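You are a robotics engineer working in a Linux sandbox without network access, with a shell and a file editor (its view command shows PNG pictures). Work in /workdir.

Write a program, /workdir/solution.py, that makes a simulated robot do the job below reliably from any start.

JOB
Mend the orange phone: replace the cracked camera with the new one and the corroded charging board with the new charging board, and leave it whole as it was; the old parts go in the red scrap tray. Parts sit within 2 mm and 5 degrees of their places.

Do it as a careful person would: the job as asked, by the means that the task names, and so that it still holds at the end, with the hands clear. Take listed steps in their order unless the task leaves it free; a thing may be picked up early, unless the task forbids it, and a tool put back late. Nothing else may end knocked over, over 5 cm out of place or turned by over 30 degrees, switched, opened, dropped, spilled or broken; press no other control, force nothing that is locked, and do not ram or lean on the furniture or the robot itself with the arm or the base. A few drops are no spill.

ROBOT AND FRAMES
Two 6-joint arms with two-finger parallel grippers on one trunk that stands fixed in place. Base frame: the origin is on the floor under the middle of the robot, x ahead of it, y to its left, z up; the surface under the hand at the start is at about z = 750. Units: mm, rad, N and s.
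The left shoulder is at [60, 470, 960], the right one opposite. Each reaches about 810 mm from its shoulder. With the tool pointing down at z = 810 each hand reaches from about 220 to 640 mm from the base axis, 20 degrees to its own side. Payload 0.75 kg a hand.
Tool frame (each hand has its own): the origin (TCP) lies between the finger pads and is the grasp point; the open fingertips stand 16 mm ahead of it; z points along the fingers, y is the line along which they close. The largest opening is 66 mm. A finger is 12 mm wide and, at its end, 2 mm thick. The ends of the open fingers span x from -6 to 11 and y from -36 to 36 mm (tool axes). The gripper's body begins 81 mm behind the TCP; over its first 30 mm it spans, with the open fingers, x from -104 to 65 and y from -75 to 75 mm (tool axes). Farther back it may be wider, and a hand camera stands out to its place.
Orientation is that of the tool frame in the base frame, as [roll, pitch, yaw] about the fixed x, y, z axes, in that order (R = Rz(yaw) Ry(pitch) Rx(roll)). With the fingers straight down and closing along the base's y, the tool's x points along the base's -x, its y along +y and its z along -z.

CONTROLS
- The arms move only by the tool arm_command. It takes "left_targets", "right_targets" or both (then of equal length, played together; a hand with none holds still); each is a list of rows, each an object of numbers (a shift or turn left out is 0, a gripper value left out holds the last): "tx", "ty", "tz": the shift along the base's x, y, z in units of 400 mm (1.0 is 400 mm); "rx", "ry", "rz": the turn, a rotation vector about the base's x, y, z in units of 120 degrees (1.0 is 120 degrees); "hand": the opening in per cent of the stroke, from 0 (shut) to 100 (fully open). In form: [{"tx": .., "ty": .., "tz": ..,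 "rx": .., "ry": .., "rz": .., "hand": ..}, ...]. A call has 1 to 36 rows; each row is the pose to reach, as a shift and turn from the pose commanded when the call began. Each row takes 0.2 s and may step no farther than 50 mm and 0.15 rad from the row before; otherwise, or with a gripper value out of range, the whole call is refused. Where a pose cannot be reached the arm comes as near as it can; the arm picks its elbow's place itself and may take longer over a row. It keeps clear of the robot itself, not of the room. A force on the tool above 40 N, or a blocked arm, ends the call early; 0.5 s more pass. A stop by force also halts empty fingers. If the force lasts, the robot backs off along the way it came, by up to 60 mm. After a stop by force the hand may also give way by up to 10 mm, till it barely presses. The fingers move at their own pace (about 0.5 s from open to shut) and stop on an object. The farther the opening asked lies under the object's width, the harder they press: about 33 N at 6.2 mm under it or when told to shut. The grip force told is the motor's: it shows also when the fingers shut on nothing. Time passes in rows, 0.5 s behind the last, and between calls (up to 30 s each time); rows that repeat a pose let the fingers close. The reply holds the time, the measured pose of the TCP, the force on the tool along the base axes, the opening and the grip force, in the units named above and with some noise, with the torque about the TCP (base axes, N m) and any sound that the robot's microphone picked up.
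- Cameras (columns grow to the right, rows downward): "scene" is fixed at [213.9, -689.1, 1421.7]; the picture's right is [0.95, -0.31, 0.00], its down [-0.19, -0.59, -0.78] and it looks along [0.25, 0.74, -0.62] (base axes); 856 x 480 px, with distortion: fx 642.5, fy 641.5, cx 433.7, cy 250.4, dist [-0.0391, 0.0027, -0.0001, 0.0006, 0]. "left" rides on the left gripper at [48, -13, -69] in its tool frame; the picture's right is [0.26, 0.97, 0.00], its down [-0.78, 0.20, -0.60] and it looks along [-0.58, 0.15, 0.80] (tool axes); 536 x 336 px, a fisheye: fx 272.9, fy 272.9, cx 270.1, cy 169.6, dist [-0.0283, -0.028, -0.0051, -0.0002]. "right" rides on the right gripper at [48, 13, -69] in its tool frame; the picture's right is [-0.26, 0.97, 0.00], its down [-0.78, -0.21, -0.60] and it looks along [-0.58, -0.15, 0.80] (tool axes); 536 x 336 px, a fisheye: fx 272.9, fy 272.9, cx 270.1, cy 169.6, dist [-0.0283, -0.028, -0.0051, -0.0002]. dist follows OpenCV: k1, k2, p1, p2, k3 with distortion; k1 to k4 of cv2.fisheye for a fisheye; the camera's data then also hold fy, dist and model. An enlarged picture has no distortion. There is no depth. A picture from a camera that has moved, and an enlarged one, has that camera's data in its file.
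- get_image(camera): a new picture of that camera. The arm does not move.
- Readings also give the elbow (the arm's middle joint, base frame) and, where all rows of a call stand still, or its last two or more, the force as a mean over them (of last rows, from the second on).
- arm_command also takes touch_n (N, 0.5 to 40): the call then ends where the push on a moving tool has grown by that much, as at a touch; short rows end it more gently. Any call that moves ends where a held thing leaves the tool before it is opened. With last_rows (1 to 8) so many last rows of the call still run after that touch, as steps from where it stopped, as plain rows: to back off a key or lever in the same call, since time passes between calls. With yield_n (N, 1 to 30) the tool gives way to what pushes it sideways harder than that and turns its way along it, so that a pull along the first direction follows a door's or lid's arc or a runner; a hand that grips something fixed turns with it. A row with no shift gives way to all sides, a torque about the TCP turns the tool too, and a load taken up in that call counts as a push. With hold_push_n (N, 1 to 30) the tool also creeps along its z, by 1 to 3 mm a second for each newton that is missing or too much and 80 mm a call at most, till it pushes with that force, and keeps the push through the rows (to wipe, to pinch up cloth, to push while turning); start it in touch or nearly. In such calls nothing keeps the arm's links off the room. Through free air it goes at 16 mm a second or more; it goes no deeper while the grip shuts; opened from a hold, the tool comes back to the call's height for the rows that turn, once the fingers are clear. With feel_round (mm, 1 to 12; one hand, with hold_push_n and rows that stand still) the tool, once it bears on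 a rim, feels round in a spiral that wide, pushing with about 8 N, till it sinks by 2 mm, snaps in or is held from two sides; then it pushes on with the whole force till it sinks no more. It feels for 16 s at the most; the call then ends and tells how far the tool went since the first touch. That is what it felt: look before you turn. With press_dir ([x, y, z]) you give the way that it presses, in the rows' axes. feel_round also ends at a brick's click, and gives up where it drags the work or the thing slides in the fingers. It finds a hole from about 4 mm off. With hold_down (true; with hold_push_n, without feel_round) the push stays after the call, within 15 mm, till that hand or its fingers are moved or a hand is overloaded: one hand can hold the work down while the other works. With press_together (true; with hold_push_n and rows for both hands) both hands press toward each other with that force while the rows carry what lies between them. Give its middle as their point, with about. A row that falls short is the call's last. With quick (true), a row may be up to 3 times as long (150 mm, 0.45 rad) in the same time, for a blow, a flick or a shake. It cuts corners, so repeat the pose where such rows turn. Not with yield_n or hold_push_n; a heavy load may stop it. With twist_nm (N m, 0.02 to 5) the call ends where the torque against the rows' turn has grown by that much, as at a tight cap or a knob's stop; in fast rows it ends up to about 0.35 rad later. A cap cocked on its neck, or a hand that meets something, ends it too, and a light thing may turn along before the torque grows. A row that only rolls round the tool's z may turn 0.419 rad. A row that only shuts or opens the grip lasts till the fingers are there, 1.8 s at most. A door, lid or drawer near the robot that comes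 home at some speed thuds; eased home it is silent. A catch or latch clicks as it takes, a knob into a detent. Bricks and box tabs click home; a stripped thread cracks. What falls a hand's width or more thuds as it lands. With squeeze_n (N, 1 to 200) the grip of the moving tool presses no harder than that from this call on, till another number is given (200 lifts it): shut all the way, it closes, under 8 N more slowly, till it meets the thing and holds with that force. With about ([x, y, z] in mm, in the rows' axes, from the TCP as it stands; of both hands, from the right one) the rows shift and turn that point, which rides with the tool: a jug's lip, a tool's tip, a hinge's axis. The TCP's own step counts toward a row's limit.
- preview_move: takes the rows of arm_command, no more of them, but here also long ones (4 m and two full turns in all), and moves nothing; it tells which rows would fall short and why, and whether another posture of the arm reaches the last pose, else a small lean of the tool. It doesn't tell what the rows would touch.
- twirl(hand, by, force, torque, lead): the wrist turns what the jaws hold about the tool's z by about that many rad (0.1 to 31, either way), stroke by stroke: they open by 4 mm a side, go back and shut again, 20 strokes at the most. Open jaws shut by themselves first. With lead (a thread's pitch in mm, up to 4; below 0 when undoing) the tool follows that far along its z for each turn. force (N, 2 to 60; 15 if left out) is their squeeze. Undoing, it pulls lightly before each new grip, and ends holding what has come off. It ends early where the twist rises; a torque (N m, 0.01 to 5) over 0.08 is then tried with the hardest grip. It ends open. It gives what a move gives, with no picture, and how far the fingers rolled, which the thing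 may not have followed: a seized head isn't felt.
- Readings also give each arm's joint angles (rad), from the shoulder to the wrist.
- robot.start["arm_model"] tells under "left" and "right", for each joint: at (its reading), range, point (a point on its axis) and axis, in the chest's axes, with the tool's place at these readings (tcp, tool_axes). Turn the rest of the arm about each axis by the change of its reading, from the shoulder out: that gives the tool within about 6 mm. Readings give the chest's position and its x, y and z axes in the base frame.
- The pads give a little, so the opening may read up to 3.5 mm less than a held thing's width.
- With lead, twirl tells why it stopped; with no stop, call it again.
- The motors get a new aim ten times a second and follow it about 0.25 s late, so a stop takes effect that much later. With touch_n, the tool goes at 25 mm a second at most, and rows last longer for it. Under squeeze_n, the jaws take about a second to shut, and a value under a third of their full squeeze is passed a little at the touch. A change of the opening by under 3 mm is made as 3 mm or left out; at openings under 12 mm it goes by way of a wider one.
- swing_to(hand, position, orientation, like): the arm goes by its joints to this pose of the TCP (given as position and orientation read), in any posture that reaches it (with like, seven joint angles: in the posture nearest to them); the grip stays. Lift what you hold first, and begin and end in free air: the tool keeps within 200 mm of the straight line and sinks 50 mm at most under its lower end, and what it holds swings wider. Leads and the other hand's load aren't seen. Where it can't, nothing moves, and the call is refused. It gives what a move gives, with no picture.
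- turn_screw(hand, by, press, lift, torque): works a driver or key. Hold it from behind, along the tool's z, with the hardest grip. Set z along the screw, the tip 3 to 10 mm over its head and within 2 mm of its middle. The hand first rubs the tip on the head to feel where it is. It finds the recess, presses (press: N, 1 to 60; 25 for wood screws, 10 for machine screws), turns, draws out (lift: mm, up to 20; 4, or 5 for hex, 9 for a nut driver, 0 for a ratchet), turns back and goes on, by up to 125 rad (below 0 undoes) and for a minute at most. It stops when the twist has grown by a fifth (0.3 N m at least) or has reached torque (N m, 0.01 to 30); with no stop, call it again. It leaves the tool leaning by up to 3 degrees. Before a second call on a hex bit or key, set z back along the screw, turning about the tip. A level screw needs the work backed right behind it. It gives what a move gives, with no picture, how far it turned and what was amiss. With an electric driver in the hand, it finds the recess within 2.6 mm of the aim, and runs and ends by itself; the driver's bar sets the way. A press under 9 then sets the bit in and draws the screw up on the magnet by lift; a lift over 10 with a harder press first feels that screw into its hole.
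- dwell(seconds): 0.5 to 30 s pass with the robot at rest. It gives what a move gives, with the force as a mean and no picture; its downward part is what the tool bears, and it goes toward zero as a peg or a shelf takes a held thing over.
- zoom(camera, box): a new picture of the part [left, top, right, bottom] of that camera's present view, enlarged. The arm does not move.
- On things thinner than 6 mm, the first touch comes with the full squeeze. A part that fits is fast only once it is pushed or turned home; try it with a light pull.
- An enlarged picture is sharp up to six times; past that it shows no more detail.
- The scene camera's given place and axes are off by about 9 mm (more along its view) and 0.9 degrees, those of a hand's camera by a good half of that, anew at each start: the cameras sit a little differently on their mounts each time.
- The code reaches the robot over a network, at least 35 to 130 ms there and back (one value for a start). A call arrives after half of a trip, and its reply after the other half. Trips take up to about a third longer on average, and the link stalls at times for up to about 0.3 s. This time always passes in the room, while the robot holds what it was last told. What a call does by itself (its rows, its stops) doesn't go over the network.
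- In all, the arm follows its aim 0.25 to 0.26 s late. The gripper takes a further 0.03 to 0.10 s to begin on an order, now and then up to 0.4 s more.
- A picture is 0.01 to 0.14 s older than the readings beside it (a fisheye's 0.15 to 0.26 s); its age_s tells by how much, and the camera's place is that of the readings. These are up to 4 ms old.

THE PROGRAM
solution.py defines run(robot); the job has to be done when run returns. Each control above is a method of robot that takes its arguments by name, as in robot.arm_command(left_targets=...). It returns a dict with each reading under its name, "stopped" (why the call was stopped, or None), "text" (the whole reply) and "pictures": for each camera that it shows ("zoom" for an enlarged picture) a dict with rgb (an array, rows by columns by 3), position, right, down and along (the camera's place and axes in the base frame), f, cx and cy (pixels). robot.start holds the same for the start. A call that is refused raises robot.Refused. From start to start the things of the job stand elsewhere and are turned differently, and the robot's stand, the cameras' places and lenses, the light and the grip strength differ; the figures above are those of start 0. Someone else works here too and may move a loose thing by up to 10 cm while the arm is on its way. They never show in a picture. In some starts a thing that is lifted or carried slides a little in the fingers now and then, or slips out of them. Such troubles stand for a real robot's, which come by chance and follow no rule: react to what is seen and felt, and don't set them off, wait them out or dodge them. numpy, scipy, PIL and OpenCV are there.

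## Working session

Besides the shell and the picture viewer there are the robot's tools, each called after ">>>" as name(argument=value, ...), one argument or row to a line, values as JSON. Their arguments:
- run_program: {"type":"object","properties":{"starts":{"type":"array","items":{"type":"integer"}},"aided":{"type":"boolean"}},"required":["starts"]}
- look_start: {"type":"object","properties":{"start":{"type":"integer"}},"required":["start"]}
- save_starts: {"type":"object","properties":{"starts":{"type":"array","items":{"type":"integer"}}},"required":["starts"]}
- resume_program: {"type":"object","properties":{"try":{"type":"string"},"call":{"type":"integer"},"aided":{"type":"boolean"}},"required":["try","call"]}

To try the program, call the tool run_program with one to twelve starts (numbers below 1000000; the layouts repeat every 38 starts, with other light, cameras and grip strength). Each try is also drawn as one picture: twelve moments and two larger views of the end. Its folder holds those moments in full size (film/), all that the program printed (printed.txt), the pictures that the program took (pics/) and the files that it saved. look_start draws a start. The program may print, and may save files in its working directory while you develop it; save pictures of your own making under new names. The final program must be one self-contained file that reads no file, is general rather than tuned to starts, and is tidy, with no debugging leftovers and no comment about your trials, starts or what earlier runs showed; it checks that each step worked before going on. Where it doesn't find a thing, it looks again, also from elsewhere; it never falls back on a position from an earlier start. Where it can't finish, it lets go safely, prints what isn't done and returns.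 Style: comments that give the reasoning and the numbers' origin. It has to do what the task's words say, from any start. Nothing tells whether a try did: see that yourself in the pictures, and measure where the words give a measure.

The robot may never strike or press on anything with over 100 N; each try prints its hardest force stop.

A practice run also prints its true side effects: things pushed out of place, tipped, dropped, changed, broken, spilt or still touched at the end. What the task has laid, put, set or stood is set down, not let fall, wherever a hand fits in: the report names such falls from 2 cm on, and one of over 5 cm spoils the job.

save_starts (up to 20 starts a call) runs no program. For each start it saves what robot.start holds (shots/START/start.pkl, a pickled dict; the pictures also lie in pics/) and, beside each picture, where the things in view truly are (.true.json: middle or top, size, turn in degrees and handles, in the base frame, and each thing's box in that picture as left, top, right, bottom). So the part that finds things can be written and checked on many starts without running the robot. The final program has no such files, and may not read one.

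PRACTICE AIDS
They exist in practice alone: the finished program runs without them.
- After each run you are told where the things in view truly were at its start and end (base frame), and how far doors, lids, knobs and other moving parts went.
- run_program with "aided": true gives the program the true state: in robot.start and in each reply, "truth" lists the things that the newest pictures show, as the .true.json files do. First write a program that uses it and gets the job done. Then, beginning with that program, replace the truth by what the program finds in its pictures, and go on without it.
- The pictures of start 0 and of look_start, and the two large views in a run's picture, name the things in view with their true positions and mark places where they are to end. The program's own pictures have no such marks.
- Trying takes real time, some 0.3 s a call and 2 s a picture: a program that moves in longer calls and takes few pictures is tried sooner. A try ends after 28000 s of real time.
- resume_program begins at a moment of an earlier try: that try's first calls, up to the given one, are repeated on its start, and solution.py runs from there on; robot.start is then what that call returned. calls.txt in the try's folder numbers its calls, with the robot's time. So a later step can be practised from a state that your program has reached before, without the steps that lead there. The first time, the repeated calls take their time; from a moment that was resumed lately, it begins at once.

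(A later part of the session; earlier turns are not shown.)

```bash
cd /workdir; cat src/f_job.py
```

```text
# ---------------------------------------------------------------- the parts and how they are held

class Grip:
    """A way to hold a part: the frame between the fingertips and the tool's pose, in the part's frame."""

    def __init__(self, frame, width, lean, cost):
        self.frame, self.width, self.cost = frame, width, cost
        self.opening = min(STROKE, width + 7)
        # A leaning fingertip holds near its lower corner, and that corner must not go any deeper.
        axes = facing(0, lean)
        touch = axes @ (TIPS + (0.14 * lean / DEG, 0, 0))
        self.tool = frame @ pose((-touch[0], 0, -(axes @ (TIPS + (5, 0, 0)))[2]), axes)


class Part:
    """A thing of the job and where it was last seen."""

    def __init__(self, name, shape, sides=(), least=0.65):
        """Each of the sides to hold it by is (x, y, z, yaw, width, cost). Least is the share of edges that shows it."""
        self.name, self.shape, self.least = name, shape, least
        self.grips = [Grip(flat(x, y, z, (yaw + flip) * DEG), width, lean * DEG, cost)
                      for x, y, z, yaw, width, cost in sides for flip in (0, 180) for lean in (0, 6, 12, 18, 24)]
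        self.place = None
        self.sure = False  # it has been measured where it lies

    @property
    def middle(self):
        return carry(self.place, self.shape.foot)


# The tips go to about 2 mm over a part's underside, so they stay clear of what it lies on. The
# first sides are those that leave room in the phone; the others serve where these are blocked.
BACK_SIDES = [(0, 0, 35.3, 0, 64, 0), (-25, 0, 35.3, 0, 64, 4), (25, 0, 35.3, 0, 64, 4)]
BATTERY_SIDES = [(-5, 0, 35, 0, 54, 0), (-22, 0, 35, 0, 54, 4), (12, 0, 35, 0, 54, 4), (-5, 0, 35, 90, 62, 5)]
SPEAKER_SIDES = [(-50.7, 0, 35, 0, 58, 0), *((-50.7, y, 35, 90, 26, 4 + abs(y) / 10) for y in (0, -18, 18))]
COVER_SIDES = [(46, 0, 35, 0, 58, 0), *((46, y, 35, 90, 36, 4 + abs(y) / 10) for y in (0, -18, 18))]
CAMERA_SIDES = [(51, 17, 34.4, 0, 12, 0), (51, 17, 34.4, 90, 12, 1)]
BOARD_SIDES = [(-48, 0, 34.4, 0, 20, 0)]  # by its steel can


# ---------------------------------------------------------------- the job

ASIDE, BETWEEN, SCRAP, SEAT = "aside", "down on the way", "in the scrap tray", "in the phone"
TRAY_FLOOR, PAD, PEDESTAL = 4.0, 2.4, 11.0  # heights; the new parts wait on pedestals on a pad
LEVELS = (0.0, PAD, PEDESTAL)
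LEVEL, ANY_TILT = [(0, 0, 0)], [(0, 0, 0)] + [tuple(0.4 * rot((0, 0, k * np.pi / 4))[0]) for k in range(8)]
NEAR = spread((0.8, 0.6, 1.5), (0.8, 0.8, 0.5))
ROUND = spread((1.6, 1.6, 0.8), 1.5)  # of the fingers round a part, whose sides are 3 mm high
FINE = spread((0.3, 0.3, 0.9), (0.5, 0.5, 0.25))  # a seat draws a part in from 1.4 mm and 1 degree
BENCH = ((450, -120), (450, 30), (450, -270), (330, -120), (330, 100), (330, -330), (570, -150))  # places to look at
VOTES = 4  # the most that old pictures count for or against bare mat, since things may be moved
RELAY = 5.0  # what it is worth, in an arm's strain, not to set a part down on the way


class Job:
    def __init__(self, robot):
        self.robot = robot
        self.sounds = []  # a part "snap"s as it clicks in and "pop"s as it comes out
        self.unexplained = 0  # pops that no pressing has undone
        self.hands = Hand(robot, "right", self.sounds), Hand(robot, "left", self.sounds)
        self.hand = None  # the one at work; the other is parked
        self.back = Part("phone back", BACK, BACK_SIDES)
        self.battery = Part("battery", BATTERY, BATTERY_SIDES, 0.55)
        self.speaker = Part("speaker housing", SPEAKER, SPEAKER_SIDES, 0.55)
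        self.cover = Part("mainboard cover", COVER, COVER_SIDES, 0.55)
        self.old_camera = Part("cracked camera", CAMERA, CAMERA_SIDES, 0.55)
        self.new_camera = Part("new camera", CAMERA, CAMERA_SIDES)
        self.old_board = Part("corroded charging board", BOARD, BOARD_SIDES, 0.42)
        self.new_board = Part("new charging board", BOARD, BOARD_SIDES, 0.55)
        self.tray = Part("scrap tray", TRAY, least=0.55)
        self.inside = [self.battery, self.speaker, self.cover, self.old_camera, self.old_board]
        self.parts = [self.back, *self.inside, self.new_camera, self.new_board, self.tray]
        self.phone = None  # the pose of the phone, and so of every part that sits in it
        self.load = self.grip = self.hold = None  # the part in the hand, and its pose in the tool's frame
        self.mat = np.zeros((600, 600), int)  # the pictures' votes for bare mat, in squares of 2 mm

    # -- looking

    def scene(self, without=None):
        """The models of all that is known, as (shape, pose)."""
        if self.load:
            self.load.place = self.hand.tool @ self.hold
        things = [(part.shape, part.place) for part in self.parts if part.place is not None and part is not without]
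        return things + [(shape, self.phone) for shape in (HOLDER, CHASSIS) if self.phone is not None]

    def look(self, point=None, radius=0.0):
        """Take a wide picture, and a closer one of what lies round a point, and locate the hand by them."""
        boxes = [WIDE] if point is None else [WIDE, self.hand.box(point, radius + 10)]
        scene = self.scene()
        views = self.hand.locate([thing for thing in scene if thing[1] is self.phone], scene, boxes)
        ground = lattice(views[0].pose[:3, 3] * (1, 1, 0), 260, 2)
        colours = views[0].without(scene + [views[0].fingers])[views[0].cells(carry(inv(views[0].pose), ground))]
        self.mat[self.squares(ground)] += np.where(is_mat(colours), 2, -1) * np.isfinite(colours[:, 0])
        self.mat = np.clip(self.mat, -VOTES, VOTES)
        return views

    @staticmethod
    def squares(points):
        return tuple(np.moveaxis(np.clip((points[..., :2] + (200, 600)) / 2, 0, 599).astype(int), -1, 0))

    def use(self, hand):
        """Bring this hand over the mat, after parking the other."""
        if hand is self.hand:
            return
        if self.hand:
            self.hand.park()
            if not hand.looks:  # both arms stand on one base
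                hand.errors[6:12] = self.hand.errors[6:12]
        self.hand = hand
        middle = np.array(BENCH[0] + (0,)) if self.phone is None else self.phone[:3, 3]
        for x, y in ((-80, 50), (-20, 80), (-120, 0), (-120, 100), (-80, -80), (0, 200), (-120, -200)):
            try:
                hand.enter(middle + (x, y * hand.sign, 0))
                self.look()
                return
            except Mishap as mishap:
                print(f"Looking from elsewhere: {mishap}")
        raise Trouble(f"the {hand.side} hand does not find the mat")

    def watch(self, point, radius, height, turn):
        """Look at a point from this height and side, with either hand. No views if that fails."""
        for hand in sorted(self.hands, key=lambda hand: hand is not self.hand):
            if hand.gaze(point, height, turn * DEG) is not None:
                self.use(hand)
                tool = hand.gaze(point, height, turn * DEG)
                try:
                    if tool is not None:
                        self.travel(tool, STROKE)
                        return self.look(point, radius)
                except Mishap as mishap:
                    print(f"Looking from elsewhere: {mishap}")
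                    break
        return []

    def spot(self, part, views, middle, radius, tilts=LEVEL):
        """The places, best first, at which these pictures seem to show the part."""
        shape, scene = part.shape, self.scene(part)
        twins = [other.middle for other in self.parts if other.shape is shape and other is not part and other.place is not None]
        raised = BACK.foot[2] if self.phone is None else PEDESTAL if part.place is None and part.grips else 0.0
        sigma = spread((2.5, 2.5, 0.5), (0.5, 0.5, 3 + 50 / shape.radius)) + spread((0, 0, 2), (5, 5, 0)) * (tilts is ANY_TILT)

        def plausible(view, place):
            if part is self.tray:  # its outline alone is too like the pad's
                return is_red(view.sample(view.pixels(carry(inv(view.pose) @ place, 0.7 * shape.sole))[None])).mean() > 0.3
            return all(norm((carry(place, shape.foot) - twin)[:2]) > 9 for twin in twins)

        found = []
        for view in views:
            places = likely_places(view, shape, middle, radius, Relief(scene, middle), tilts, raised)
            for score, place in [p for p in places if plausible(view, p[1])][:5]:
                place, share = measure(views, scene, shape, place, sigma)
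                note("spot", part, place, share, score)  #DEV
                if share > part.least - 0.05 and score > 0.35:
                    found.append((score + share, place))
        return [place for _, place in sorted(found, key=lambda f: -f[0])]

    def inspect(self, part, place):
        """Measure a part from two sides, which also gives its height. True if it is there."""
        shape, views = part.shape, []
        middle = carry(place, shape.foot)
        for turn in (-25, 25, 0, -50):
            if len(views) < 2:
                views += self.watch(middle, shape.radius + 10, max(middle[2] + 25, 50, 1.2 * shape.radius), turn)[-1:]
        if not views:
            return False
        scene = self.scene(part)
        guesses = [place] + self.spot(part, views[:1], middle, 25)[:2]
        sight = middle - views[0].pose[:3, 3]
        guesses += [shifted(guess, sight * (level - carry(guess, shape.foot)[2]) / sight[2])
                    for guess in guesses[1:2] for level in (0, PEDESTAL) if part.grips and middle[2] < 15]
        sigma = spread(2, (4, 4, 3 + 30 / shape.radius))
        place, share = max((measure(views, scene, shape, guess, sigma) for guess in guesses), key=lambda m: m[1])
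        note("inspected", part, place, share)  #DEV
        # Nearly level and nearly at the height of something to lie on means that it lies on that.
        middle = carry(place, shape.foot)
        levels = (0,) if part is self.tray else (*LEVELS, Relief(scene, middle)(middle))
        level = min(levels, key=lambda level: abs(level - middle[2]))
        if part is self.tray or abs(level - middle[2]) < 1.4 and tilt_of(place) < 1.3 / shape.radius and level < 20:
            place = flat(*middle[:2], level, yaw_of(place)) @ pose(-shape.foot)
            place, share = measure(views, scene, shape, place, spread((1, 1, 0.01), (0.01, 0.01, 2)))
        if shape is CAMERA:  # it looks the same from all four sides, so it has turned least
            quarters = np.round((yaw_of(self.phone if part.place is None else part.place) - yaw_of(place)) / (np.pi / 2))
            place = place @ flat(*shape.foot, quarters * np.pi / 2) @ pose(-shape.foot)
        if share >= part.least:
            part.place, part.sure = place, True
        return part.sure

    def search(self, parts, lookouts, tilts=LEVEL):
        """Look round these points, each from a given side, till all the parts are found."""
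        for point, turn in lookouts:
            if all(part.sure for part in parts):
                return
            views = self.watch(point, 100, 100, turn)
            for part in parts:
                if not part.sure:
                    any(self.inspect(part, place) for place in self.spot(part, views, point, 130, tilts)[:2])

    def find(self, part):
        """Find a part that is not where it was: it may have fallen, or have been moved by 10 cm."""
        if not self.inspect(part, part.place):
            middle = part.middle * (1, 1, 0)
            self.search([part], [(middle, 0), (middle, -45), (middle, 45)])
            ways = ((0, 0, -20), (-60, 0, 0), (0, -70, -40), (0, 70, 0), (50, 0, 30), (0, 0, -90))
            self.search([part], [(middle + (x, y, 0), turn) for x, y, turn in ways], ANY_TILT)
        if not part.sure:
            raise Trouble(f"the {part.name} is nowhere to be seen")

    def survey(self):
        """Find the phone, and everything else that the job needs before it is opened."""
        self.hands[1].park()
        self.use(self.hands[0])
        self.search([self.back], [(np.array([x, y, 0.0]), 0) for x, y in BENCH])
        if not self.back.sure:
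            raise Trouble("the phone is nowhere to be seen")
        # It is clamped level, at the height of its holder.
        place = flat(*self.back.middle[:2], 0, yaw_of(self.back.place))
        views = []
        for x, turn in ((-20, -60), (20, 0), (0, -30)):
            views += self.watch(carry(place, (x, 0, BACK.top)), BACK.radius, 65, turn)
        self.phone, share = measure(views, [], BACK, place, spread((1, 1, 0.001), (0.001, 0.001, 1)))
        note("phone", self.phone, share)  #DEV
        for part in [self.back, *self.inside]:
            part.place, part.sure = self.phone, True
        wanted = [self.new_camera, self.new_board, self.tray]
        around = ((-60, 140), (60, 140), (-150, 60), (-60, -140), (60, -140), (-150, -60), (-130, 200), (30, 220))
        self.search(wanted, [(self.phone[:3, 3] + (x, y, 0), turn) for turn in (0, -35) for x, y in around])
        for part in wanted:
            if not part.sure:
                raise Trouble(f"the {part.name} is nowhere to be seen")

    def see(self, part, views=None, mm=2.5):
        """Measure a part again where it lies; it has not changed its height."""
        views = views or self.look(part.middle, part.shape.radius)
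        sigma = spread((mm, mm, 0.05), (0.05, 0.05, mm * (0.6 + 12 / part.shape.radius)))
        place, share = measure(views, self.scene(part), part.shape, part.place, sigma)
        note("see", part, place, share)  #DEV
        if share >= part.least and not (part.place is self.phone and self.at_home(part, place)):
            part.place = place
        elif share < part.least and part.place is not self.phone:  # in the phone, glare on its steel can hide a part
            part.sure = False
            raise Mishap(f"the {part.name} is not where it was")

    def at_home(self, part, place, mm=0.8):
        """Whether this pose is the part's own in the phone, as far as pictures can tell."""
        foot = pose(part.shape.foot)
        miss = gap(place @ foot, self.phone @ foot)
        return norm(miss[:3]) < mm and norm(miss[3:]) * part.shape.radius < mm

    def see_load(self, sigma=spread((0.4, 0.05, 0.25), (0.2, 0.3, 0.05))):
        """Measure how the part sits in the fingers, for it may have slid or turned between them.

        Their faces keep it centred and square, so it is free only in their plane.
        """
        part, hand, frame = self.load, self.hand, self.grip.frame
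        if abs(hand.opening + 1.1 - self.grip.width) > 2:  # the pads give by 1.1 mm
            raise Mishap(f"the fingers have lost the {part.name}")
        views = self.look(carry(hand.tool, TIPS), part.shape.radius)
        scene = self.scene(part)
        place, share = measure(views, scene, part.shape, part.place, sigma, frame)
        if share < 0.85:
            slid = measure(views, scene, part.shape, part.place, spread((3, 0.05, 1.5), (1, 7, 0.05)), frame)
< truncated lines 264-319 >
...(part.place[None]) + np.array([hand is not self.hand for hand in self.hands])[:, None, None]
        goals, liking = self.spots(part, where)
        end = table(goals) + liking
        total = start + end
        if where != ASIDE and total.size and not total.min() < RELAY + start.min() + end.min():
            stops, liking = self.spots(part, BETWEEN)
            stop = table(stops)
            onward = (stop + end.min(2, keepdims=True)).min((0, 1)) + liking + RELAY
            if stops.size and not total.min() < (start + stop + onward).min():
                goals, total, where = stops, start + stop + onward, BETWEEN
        if not total.size or np.isinf(total.min()):
            raise Trouble(f"there is no way to get hold of the {part.name} and put it {where}")
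        hand, grip, goal = np.unravel_index(total.argmin(), total.shape)
        note("plan", part, where, self.hands[hand].side, part.grips[grip], goals[goal], total.min())  #DEV
        return self.hands[hand], part.grips[grip], goals[goal], where

    # -- moving

    def travel(self, goal, opening=None):
        """Go to a pose over whatever lies between. A load is carried low, so that it cannot fall far."""
        hand, start = self.hand, self.hand.tool
        points, floor, clearance, pace = hand_points(max(hand.opening, opening or 0)), 55, 18, 25
        if self.load:
            points, floor, clearance, pace = np.vstack([points, carry(self.hold, self.load.shape.sole)]), 24, 9, 12
        turn = heading_of(goal) - heading_of(start)
        change = gap(shifted(goal, (0, 0, 0, 0, 0, -turn)), start)
        count = 1 + int(max(norm(change[:3]), 150 * abs(turn), 150 * norm(change[3:])) / pace)
        way = [shifted(shifted(start, change * k / count), (0, 0, 0, 0, 0, turn * k / count)) for k in range(count + 1)]
        relief = Relief(self.scene(self.load), (start[:3, 3] + goal[:3, 3]) / 2, pace - 2)
        lifts = np.array([max(0, clearance - relief.gap(p), floor - p[:, 2].min()) for p in (carry(tool, points) for tool in way)])
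        lifts = (lifts - pace * abs(np.subtract.outer(range(count + 1), range(count + 1)))).max(1)  # no steeper than 45 degrees
        way = [shifted(tool, (0, 0, lift)) for tool, lift in zip(way, lifts)]
        hand.move(way[0], *way, pace=1.5 * pace, opening=opening)
        if lifts[-1] > 2:
            hand.move(goal, pace=10)

    def over(self, place, height):
        """The tool's pose that puts the load this high over a place."""
        return shifted(place @ inv(self.hold), (0, 0, height))

    def height(self, place):
        """How high the load's middle is over where it would be at a place."""
        return (carry(self.hand.tool @ self.hold, self.load.shape.foot) - carry(place, self.load.shape.foot))[2]

    def pick(self, part, grip):
        hand = self.hand

        def over(height):
            return shifted(part.place @ grip.tool, height * part.place[:3, 2])

        self.travel(over(24), grip.opening)
        self.see(part)
        # The last way down is the shoulder's arc. It is centred where the tips pass the part's top
        # if they barely clear it, and otherwise near the end.
        depth, tight = part.shape.top - grip.frame[2, 3], grip.opening - grip.width < 5
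        centred = depth if tight else 1.0
        for _ in range(4):
            hand.move(over(11), pace=5)
            self.see(part, mm=1)
            poised = shifted(over(centred), (depth + 1.5 - centred) * hand.slant())
            hand.move(poised, pace=2)
            hand.settle(poised, NEAR * (0.7 if tight else 1), 6, slanted=True)
            hand.sink(gap(hand.tool, over(0))[2])
            note("down", gap(hand.tool, over(0)))  #DEV
            # If it stays higher than this, a fingertip has landed on the part.
            if gap(hand.tool, over(0))[2] < depth - 0.8 and hand.settle(over(0), ROUND, 4, free=False):
                break
        else:
            part.sure = False
            raise Mishap(f"the fingers do not get round the {part.name}")
        before = hand.tool
        hand.fingers(0)
        note("gripped", hand.opening, gap(hand.tool, before)[:3])  #DEV
        if abs(hand.opening + 1.1 - grip.width) > 2:
            part.sure = False
            raise Mishap(f"the fingers have missed the {part.name}")
        # The fingers have centred the part between them and turned it square. The jolt may have
        # moved the hand, most likely after they had it.
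        miss = six(inv(before @ inv(grip.tool) @ grip.frame) @ part.place @ grip.frame) * (1, 0, 1, 1, 1, 0)
        self.load, self.grip, self.hold = part, grip, inv(grip.tool) @ grip.frame @ small(miss) @ inv(grip.frame)
        jolt = abs(gap(hand.tool, before)) / 2
        self.see_load(spread((0.5 + norm(jolt[:2]), 0.1, 0.15 + jolt[2]), (0.2, 0.2, 0.1)))
        # The soft arm pulls with about 1 N for each millimetre that it lags, till the clips let go.
        low = hand.tool
        for pull in (8, 14, 22, 30):
            hand.move(shifted(low, (0, 0, pull)), pace=pull / 8, free=False)
            if gap(hand.tool, low)[2] > 3:
                hand.move(shifted(low, (0, 0, 13)), pace=3)
                return self.see_load()
        self.let_go()
        raise Mishap(f"the {part.name} does not come out")

    def let_go(self):
        """Open the fingers and draw them up, slowly while they are beside the part."""
        self.scene()
        self.hand.fingers(self.grip.opening)
        self.load = None
        self.hand.move(*(shifted(self.hand.tool, (0, 0, z)) for z in (2, 4, 6, 9, 14, 22)))

    def lay(self, goal, where):
        hand, part = self.hand, self.load
        self.travel(self.over(goal, 24))
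        views = self.see_load()
        if where == SCRAP:
            before = self.tray.place
            self.see(self.tray, views)
            goal = self.tray.place @ inv(before) @ goal
        hand.move(self.over(goal, 5), pace=6)
        hand.settle(self.over(goal, 5), spread(1.2, 1), 3)
        hand.move(self.over(goal, -0.7), pace=2, free=False)
        for _ in range(3):
            if self.height(goal) > 0.8:
                hand.sink(self.height(goal) + 0.5)
        height = self.height(goal)
        note("laid", height)  #DEV
        self.let_go()
        if abs(height) > 2:
            part.sure = False
            self.mat[self.squares(lattice(part.middle, 0.7 * part.shape.radius + 4, 1))] = -VOTES
            raise Mishap(f"the {part.name} has come to rest on something")
        part.place = goal
        self.see(part)

    def seat(self):
        """Set the load in its place and push it home, aiming a little differently after each failure."""
        hand, part = self.hand, self.load
        self.travel(self.over(self.phone, 11))
        for attempt, nudge in enumerate(((0, 0), (0, 0), (0.9, 0), (-0.9, 0), (0, 0.9), (0, -0.9))):
            goal, snaps = shifted(self.phone, (*nudge, 0)), hand.sounds.count("snap")
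            self.see_load()
            hand.move(self.over(goal, 7), pace=2)
            hand.settle(self.over(goal, 7), NEAR, 5)
            self.see_load()
            # It meets its clips 0.8 mm over its seat, and the last way down is the shoulder's arc.
            poised = shifted(self.over(goal, 0.8), 2 * hand.slant())
            hand.move(poised, pace=1.5, free=False)
            hand.settle(poised, FINE, 10, slanted=True)
            hand.sink(self.height(goal) + 1)
            note("sunk", part, hand.tool @ self.hold, attempt)  #DEV
            if hand.sounds.count("snap") == snaps:
                hand.bear((5, 9) if part is self.back else (5, 9, 14, 20))  # any harder, and it slides in the fingers
            if hand.sounds.count("snap") > snaps:
                self.let_go()
                return self.confirm(part)
            self.see_load()
            if (part is self.back or attempt) and self.at_home(part, shifted(hand.tool @ self.hold, (0, 0, -0.8)), 1.3):
                self.let_go()
                if self.press(part):
                    return self.confirm(part)
                part.sure = False
                break
            hand.move(self.over(self.phone, 11), pace=2, free=False)
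        raise Mishap(f"the {part.name} does not click in")

    def press(self, part):
        """Press with the shut fingertips on a part that lies in its place. True if it clicks."""
        hand, snaps = self.hand, self.hand.sounds.count("snap")
        grips = [grip for grip in part.grips if not grip.cost]
        grip = grips[np.argmin([hand.strain(self.phone @ grip.tool) for grip in grips])]
        top = shifted(self.phone @ grip.tool, (0, 0, part.shape.top - grip.frame[2, 3]))
        self.travel(shifted(top, (0, 0, 15)), 0)
        self.look()
        hand.move(shifted(top, (0, 0, 4)), pace=3)
        hand.settle(shifted(top, (0, 0, 4)), spread(1, 1), 3)
        hand.move(shifted(top, (0, 0, -1.5)), pace=1.5, free=False)
        if hand.sounds.count("snap") == snaps:
            hand.bear((12, 20, 26, 32) if part is self.back else (9, 15, 22))
        hand.move(shifted(top, (0, 0, 20)), pace=4, free=False)
        hand.fingers(STROKE)
        return hand.sounds.count("snap") > snaps

    def confirm(self, part):
        """Check that a part which has clicked sits in its place."""
        part.place = self.phone
        self.see(part, mm=1)
        if not self.at_home(part, part.place, 1.6):
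            part.sure = False
            raise Mishap(f"the {part.name} sits awry")
        part.place = self.phone

    def loose(self):
        """How many parts lie in the phone unclipped: each of the six that is out accounts for one pop."""
        out = 6 - sum(part.place is self.phone for part in self.parts)
        return self.sounds.count("pop") - self.sounds.count("snap") - out - self.unexplained

    def secure(self):
        """Press home what has popped out unasked, the last put in first. Pressing a lid presses what is under it."""
        under = {self.back: self.parts[1:], self.cover: [self.new_camera], self.speaker: [self.new_board]}
        hidden = []
        for part in (self.back, self.battery, self.speaker, self.cover, self.new_board, self.old_board, self.new_camera):
            if part.place is self.phone and part not in hidden:
                hidden += under.get(part, [])
                if self.loose() > 0:
                    note("securing", part.name)  #DEV
                    self.use(min(self.hands, key=lambda hand: min(hand.strain(self.phone @ grip.tool) for grip in part.grips)))
                    if not self.press(part):
                        self.see(part)
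                        if part.place is not self.phone:
                            part.sure = False
                            self.bring(part, SEAT)
        if self.back.place is not self.phone or self.loose() < 0:
            self.unexplained += self.loose()

    def put_down(self):
        """Lower the load on to whatever is under it, and let go."""
        part = self.load
        sole = carry(self.hand.tool @ self.hold, part.shape.sole)
        self.hand.move(shifted(self.hand.tool, (0, 0, -Relief(self.scene(part), sole[0]).gap(sole))), pace=3, free=False)
        self.let_go()
        part.sure = False

    def recover(self):
        """After a mishap: get into free air, and put down whatever is still in the hand."""
        hand = self.hand
        if self.load:
            hand.fingers(0)
            if abs(hand.opening + 1.1 - self.grip.width) > 2:
                self.scene()
                self.load.sure, self.load = False, None
        if not self.load:
            hand.fingers(min(STROKE, hand.opening + 7))
        hand.move(shifted(hand.tool, (0, 0, min(8 if self.load else 25, 100 - hand.tool[2, 3]))), pace=3, free=False)
        hand.reset()
        if self.load:
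            self.see_load()
            self.grip = copy.copy(self.grip)
            self.grip.tool = inv(self.hold)
            places, liking = self.spots(self.load, BETWEEN)
            costs = self.costs(self.load, hand, [self.grip], places)[0] + liking
            self.lay(places[costs.argmin()], BETWEEN) if np.isfinite(costs).any() else self.put_down()

    def arrived(self, part, where):
        if where == SEAT:
            return part.place is self.phone
        if where == ASIDE:
            return part.middle[2] < 1
        sole = carry(inv(self.tray.place) @ part.place, part.shape.sole)
        return bool((abs(sole) < (47, 59, TRAY.top)).all())

    def bring(self, part, where):
        """Get a part to where it belongs, taking up the work anew after each mishap."""
        shaken = False
        for _ in range(16):
            try:
                if shaken:
                    self.recover()
                    shaken = False
                for thing in [self.tray] * (where == SCRAP) + [part]:
                    if not thing.sure:
                        self.find(thing)
                if where == SEAT:
                    self.secure()
                if self.arrived(part, where):
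                    return
                hand, grip, goal, stage = self.plan(part, where)
                self.use(hand)
                self.pick(part, grip)
                self.seat() if stage == SEAT else self.lay(goal, stage)
            except Mishap as mishap:
                print(f"Trying again: {mishap}")
                note("MISHAP", mishap)  #DEV
                shaken = True
        raise Trouble(f"the {part.name} could not be put {where}")

    def steps(self):
        """The leaflet's order: open the phone, change the camera, change the board, close it."""
        lids = [self.back, self.battery, self.speaker, self.cover]
        return ([(part, ASIDE) for part in lids]
                + [(self.old_camera, SCRAP), (self.new_camera, SEAT), (self.old_board, SCRAP), (self.new_board, SEAT)]
                + [(part, SEAT) for part in lids[::-1]])

    def withdraw(self):
        """Put down what is still held, on the mat or else where it is, and take the hand away."""
        for unload in (self.recover, self.recover, self.put_down):
            try:
                if self.load:
                    unload()
                if self.hand:
                    self.hand.park()
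                return
            except Mishap as mishap:
                print(f"While withdrawing: {mishap}")


def run(robot):
    job = Job(robot)
    steps = job.steps()
    try:
        job.survey()
        while steps:
            note("checkpoint", job, len(steps))  #DEV
            job.bring(*steps[0])
            steps.pop(0)
        if job.loose() > 0:
            job.bring(job.back, ASIDE)
            job.bring(job.back, SEAT)
        print("The phone is mended.")
    except (Trouble, Mishap) as trouble:
        print(f"Stopped: {trouble}. Not done: " + "; ".join(f"{part.name} {where}" for part, where in steps))
        note("STOPPED", trouble)  #DEV
    job.withdraw()
```

```bash
cd /workdir; sed -n 258,325p src/f_job.py; cat src/a_head.py src/c_xmodel.py
```

```text
            raise Mishap(f"the fingers have lost the {part.name}")
        views = self.look(carry(hand.tool, TIPS), part.shape.radius)
        scene = self.scene(part)
        place, share = measure(views, scene, part.shape, part.place, sigma, frame)
        if share < 0.85:
            slid = measure(views, scene, part.shape, part.place, spread((3, 0.05, 1.5), (1, 7, 0.05)), frame)
            if slid[1] > share + 0.12:
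                place, share = slid
        note("load", part, place, share, six(inv(part.place @ frame) @ place @ frame))  #DEV
        if share > 0.4:
            self.hold = inv(hand.tool) @ place
        return views

    # -- planning

    def spots(self, part, where):
        """The poses in which the part could be put there, and what each costs."""
        shape = part.shape
        if where == SEAT:
            return self.phone[None], np.zeros(1)
        if where == SCRAP:
            middle, extent, margins, turns = self.tray.middle + (0, 0, TRAY_FLOOR), (55, 5), (3, 6), 24
        else:
            middle, extent, margins, turns = self.phone[:3, 3], (255, 15), (7, 15), 12
        feet = lattice(middle, *extent)
        yaws = yaw_of(self.phone) + np.linspace(0, 2 * np.pi, turns, endpoint=False)
        places = np.repeat([flat(0, 0, 0, yaw) @ pose(-shape.foot) for yaw in yaws], len(feet), 0)
        feet = np.tile(feet, (turns, 1))
        places[:, :3, 3] += feet
        sole = np.vstack([(shape.sole - shape.foot) * size + shape.foot for size in (1, 0.7, 0.35)])
        points = np.einsum("kij,nj->kni", places[:, :3, :3], sole) + places[:, None, :3, 3]
        free, roomy = ((abs(Relief(self.scene(part), middle, margin)(points) - middle[2]) < 1).all(1) for margin in margins)
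        if where == SCRAP:
            return places[free], (norm(feet - middle, axis=1) / 60 + 1.5 * ~roomy)[free]
        # Bare mat, and not beyond the phone, where the hand would come near the leaflet.
        bare = cv2.morphologyEx((self.mat > 0).astype(np.uint8), cv2.MORPH_CLOSE, np.ones((4, 4), np.uint8))
        bare = cv2.erode(bare, np.ones((9, 9), np.uint8))
        free &= bare[self.squares(points)].all(1) & (feet[:, 0] < middle[0] + 50)
        cost = norm(feet - part.middle, axis=1) / 100 + 2 * ~roomy
        if where == ASIDE:  # what both hands reach is kept free for passing parts on
            cost += np.clip(720 - np.max([norm((feet - hand.shoulder)[:, :2], axis=1) for hand in self.hands], 0), 0, None) / 30
        return places[free], cost[free]

    def costs(self, part, hand, grips, places):
        """For each grip and each pose of the part: the arm's strain, and how tight it is for the fingers."""
        exact, roomy = (Relief(self.scene(part), part.middle, margin) for margin in (0, 4))
        costs = []
        for grip in grips:
            tools = places @ grip.tool
            cost = hand.strain(tools)
            within = np.isfinite(cost)
            points = np.einsum("kij,nj->kni", tools[within, :3, :3], hand_points(grip.opening)) + tools[within, None, :3, 3]
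            cost[within] += np.where(exact.gap(points) < 0, np.inf, np.clip(-roomy.gap(points), 0, 4) / 2)
            costs.append(cost + grip.cost / 2)
        return np.array(costs)

    def plan(self, part, where):
        """Choose hand, grip and goal. Where no one grip will do, the goal is a stop on the mat."""
        def table(places):
            return np.array([self.costs(part, hand, part.grips, places) for hand in self.hands])

        start = table(part.place[None]) + np.array([hand is not self.hand for hand in self.hands])[:, None, None]
        goals, liking = self.spots(part, where)
        end = table(goals) + liking
        total = start + end
        if where != ASIDE and total.size and not total.min() < RELAY + start.min() + end.min():
            stops, liking = self.spots(part, BETWEEN)
            stop = table(stops)
"""Mend the orange phone."""
import copy

import cv2
import numpy as np
from scipy.optimize import least_squares
from scipy.spatial import ConvexHull
from scipy.spatial.transform import Rotation


class Mishap(Exception):
    """Something went wrong that a new attempt may put right."""


class Trouble(Exception):
    """A step did not work and could not be put right."""


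# ---------------------------------------------------------------- poses

inv = np.linalg.inv
norm = np.linalg.norm
DEG = np.pi / 180
DOWN = np.diag([-1.0, 1.0, -1.0])  # tool axes with the fingers straight down


def rot(vector):
    return cv2.Rodrigues(np.array(vector, float))[0]


def rotvec(matrix):
    return Rotation.from_matrix(matrix[:3, :3]).as_rotvec()


def pose(place=(0, 0, 0), axes=np.eye(3)):
    matrix = np.eye(4)
    matrix[:3, :3], matrix[:3, 3] = axes, place
    return matrix


def flat(x, y, z, yaw=0.0):
    return pose((x, y, z), rot((0, 0, yaw)))


def small(six):
    """The pose for a shift and a rotation vector."""
    return pose(six[:3], rot(six[3:]))


def six(matrix):
    return np.r_[matrix[:3, 3], rotvec(matrix)]


def gap(goal, now):
    """Shift and turn from one pose to another, in the axes that both are given in."""
    return np.r_[goal[:3, 3] - now[:3, 3], rotvec(goal[:3, :3] @ now[:3, :3].T)]


def shifted(start, by):
    """The pose moved by a shift (and a turn about its own origin)."""
    by = np.r_[by, 0, 0, 0][:6]
    return pose(start[:3, 3] + by[:3], rot(by[3:]) @ start[:3, :3])


def carry(matrix, points):
    return np.asarray(points, float) @ matrix[:3, :3].T + matrix[:3, 3]


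def yaw_of(matrix):
    return np.arctan2(matrix[1, 0], matrix[0, 0])


def heading_of(tools):
    """The way a hand's camera faces, which is the tool's -x."""
    return np.arctan2(-tools[..., 1, 0], -tools[..., 0, 0])


def tilt_of(matrix):
    return np.arccos(np.clip(matrix[2, 2], -1, 1))


def unit(vectors):
    return vectors / np.maximum(norm(vectors, axis=-1, keepdims=True), 1e-9)


def lattice(middle, half, step):
    """Level points in rows and columns round a middle."""
    steps = step * np.arange(-(half // step), half // step + 1)
    return np.stack(np.meshgrid(steps, steps, [0]), -1).reshape(-1, 3) + middle


def spread(mm, degrees):
    """Standard deviations of a pose: one or three values each for shift and turn."""
    return np.r_[np.broadcast_to(mm, 3), np.broadcast_to(degrees, 3) * DEG].astype(float)


def note(*what):  #DEV
    pass  #DEV


# ---------------------------------------------------------------- what the things look like

GRID = 25.0  # the mat's squares
STROKE = 66.0
TIP = 16.0  # the fingertips' place along the tool's z
TIPS = np.array([3.1, 0, TIP])  # their middle; they are 10 mm wide
MAT, ORANGE, DARK, GREY = (90, 160, 205), (255, 130, 55), (35, 35, 38), (95, 95, 95)
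RED, WHITE, STEEL, GREEN = (215, 55, 45), (235, 230, 225), (190, 180, 165), (45, 85, 60)
BLUE, COPPER, YELLOW = (35, 75, 170), (215, 125, 35), (235, 200, 70)


def finger_edges(opening):
    """The fingers' outline as the hand camera sees it: tip, far side and back, by triangulation."""
    edges = []
    for side in (-1, 1):
        def point(x, y, z):
            return x, side * (opening / 2 + y), z
        lines = [(point(8.16, 0, TIP), point(-1.94, 0, TIP)),
                 (point(-1.94, 0, TIP), point(-14.73, 3.55, -20)),
                 (point(12.69, 15.1, -10), point(8.16, 1.28, TIP))]
        edges += [Edges.line(*line[::-side], (-1, -1, -1), pitch) for line, pitch in zip(lines, (0.4, 1.0, 1.0))]
    return Edges.join(edges)


def finger_shape(opening):
    """What the fingers hide, with a little to spare."""
    blocks = []
    for side in (-1, 1):
        low, high = ring(-2.6, 8.9, -0.6, 2.2, TIP + 0.6), ring(-29.5, 23, 6.5, 45, -58)
        blocks.append([(rim + [0, opening / 2, 0]) * [1, side, 1] for rim in (low, high)] + [None])
    return Shape("fingers", *blocks)


def hand_points(opening):
    """Points on the fingers' four edges and under the hand camera, to keep clear of things."""
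    rises = np.array([0, 2, 4, 7, 10, 14, 18, 23, 28, 34, 42])[:, None, None]
    across, outward = np.array([(0, 0), (0.5, 0), (1, 0), (0, 1), (0.25, 1), (0.5, 1), (0.75, 1), (1, 1)]).T[:, None, :, None]
    x = -2 + 10.2 * across + rises * (0.53 * across - 0.36)
    y = (opening / 2 + 0.1 * rises + outward * (2 + 0.42 * rises)) * np.array([-1, 1])
    fingers = np.stack(np.broadcast_arrays(x, y, TIP - rises), -1).reshape(-1, 3)
    return np.vstack([fingers, ring(26, 70, -35, 35, -66, 20)])


def grid_edges(middle, half):
    lines = []
    for k in (0, 1):
        for place in np.arange(GRID * np.ceil((middle[k] - half) / GRID), middle[k] + half, GRID):
            ends = np.array([[place, middle[1 - k] - half, 0], [place, middle[1 - k] + half, 0]])
            lines.append(Edges.line(*(ends[:, [1, 0, 2]] if k else ends), [np.nan] * 3, 4.0))
    return Edges.join(lines)


def mirrored(*blocks, axis=1):
    flip = np.where(np.arange(3) == axis, -1, 1)
    return blocks + tuple((low * flip, high * flip, colour) for low, high, colour in blocks)


def label(x, y, z, colour):
    return block(x, y, (z - 0.1, z), colour)


# The phone's parts as they sit in it, measured by triangulation from many hand-camera pictures:
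# the origin lies on the mat under the phone's middle, and x points to the camera's end.
HOLDER = Shape("holder", block((-85, 85), (-51, 51), (0, 8), GREY, 6), block((-67, 67), (-32, 32), (31.6, 32.3), DARK, 8),
               *mirrored(*mirrored(block((17, 27), (32.4, 38.2), (31.6, 32), RED), block((17, 27), (32, 39), (8, 29), None),
                                   disc(78, 44, 5, (8, 9), None)), axis=0), blunt=1, pitch=1.5)
CHASSIS = Shape("chassis", block((-65, 65), (-30, 30), (32.6, 32.7), STEEL, 6),
                *mirrored(block((-62.1, -61.1), (8, 24), (32.7, 33.5), DARK), block((-41.4, -39.8), (8, 24), (32.7, 33.4), DARK),
                          block((-60.9, -41.8), (24.3, 27), (32.7, 33.4), DARK), block((-37.7, -36.2), (8, 27), (32.7, 33.4), DARK),
                          block((26.2, 27.7), (8, 27), (32.7, 33.4), DARK), block((-30, 20), (27.3, 31), (32.7, 33.2), DARK)),
                *mirrored(block((64.4, 66), (-20, 20), (32.7, 33.2), DARK), axis=0),
                block((30, 44.8), (-27, 27), (32.7, 33.5), GREEN), block((57.3, 62), (-27, 27), (32.7, 33.5), GREEN),
                block((40, 60), (-27, 10.7), (32.7, 33.5), GREEN), block((40, 60), (23.3, 27), (32.7, 33.5), GREEN),
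                block((44, 59), (-14, 4), (33.5, 34.8), STEEL), block((34, 46), (-25, -16), (33.5, 34.6), STEEL),
                block((31, 35), (-6, 6), (33.5, 34.2), DARK), pitch=1.5)
CAMERA = Shape("camera", block((45.1, 56.9), (11.1, 22.9), (32.7, 36.6), STEEL), disc(51, 17, 4.5, (36.6, 37.5), DARK), pitch=0.5)
BOARD = Shape("board", block((-60.7, -41.7), (-24, 24), (32.8, 33.5), BLUE), block((-52.5, -43.5), (-10, 10), (33.5, 36.4), STEEL),
              block((-62, -54.2), (-4, 4), (33.5, 36.1), STEEL), label((-41.7, 18.3), (-6, 6), 32.95, COPPER))
COVER = Shape("cover", block((28, 64), (-29, 29), (33.1, 37.8), DARK, 1), label((32, 60), (-17, 8), 38, STEEL),
              label((32, 49), (-25, -10), 38, STEEL))
BATTERY = Shape("battery", block((-36, 26), (-27, 27), (33.5, 37.6), DARK, 1.5), label((11.7, 25.1), (-25, 25), 38.1, YELLOW),
                label((-29.1, -21.6), (-21.6, 10), 38.1, WHITE))
SPEAKER = Shape("speaker", block((-63.6, -37.7), (-29, 29), (33.1, 37.8), DARK, 1), label((-58.5, -44.5), (6.1, 24.2), 38, STEEL),
                label((-59.5, -53.5), (-7.8, -3.8), 38, STEEL), label((-59.5, -53.5), (-15.8, -11.8), 38, STEEL))
BACK = Shape("back", block((-67, 67), (-32, 32), (33.1, 39), ORANGE, 8), disc(51, 17, 7, (39.4, 39.55), WHITE),
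             disc(51, 17, 5, (39.55, 39.6), None), disc(55, 4, 2, (39.4, 39.5), WHITE))
# The tray's edges are rounded, so its outline lies a little inside its 100 x 124 x 20 mm.
TRAY = Shape("tray", block((-46, 46), (-58, 58), (0, 4), RED), *mirrored(block((-43, 43), (57.5, 61.3), (1.8, 19.2), RED)),
             *mirrored(block((45.5, 49.3), (-55, 55), (1.8, 19.2), RED),
                       *mirrored(block((42, 50), (54, 62), (0, 20), None)), axis=0), pitch=2.0)
SHAPES = {s.name: s for s in (HOLDER, CHASSIS, CAMERA, BOARD, COVER, BATTERY, SPEAKER, BACK, TRAY)}  #DEV
```

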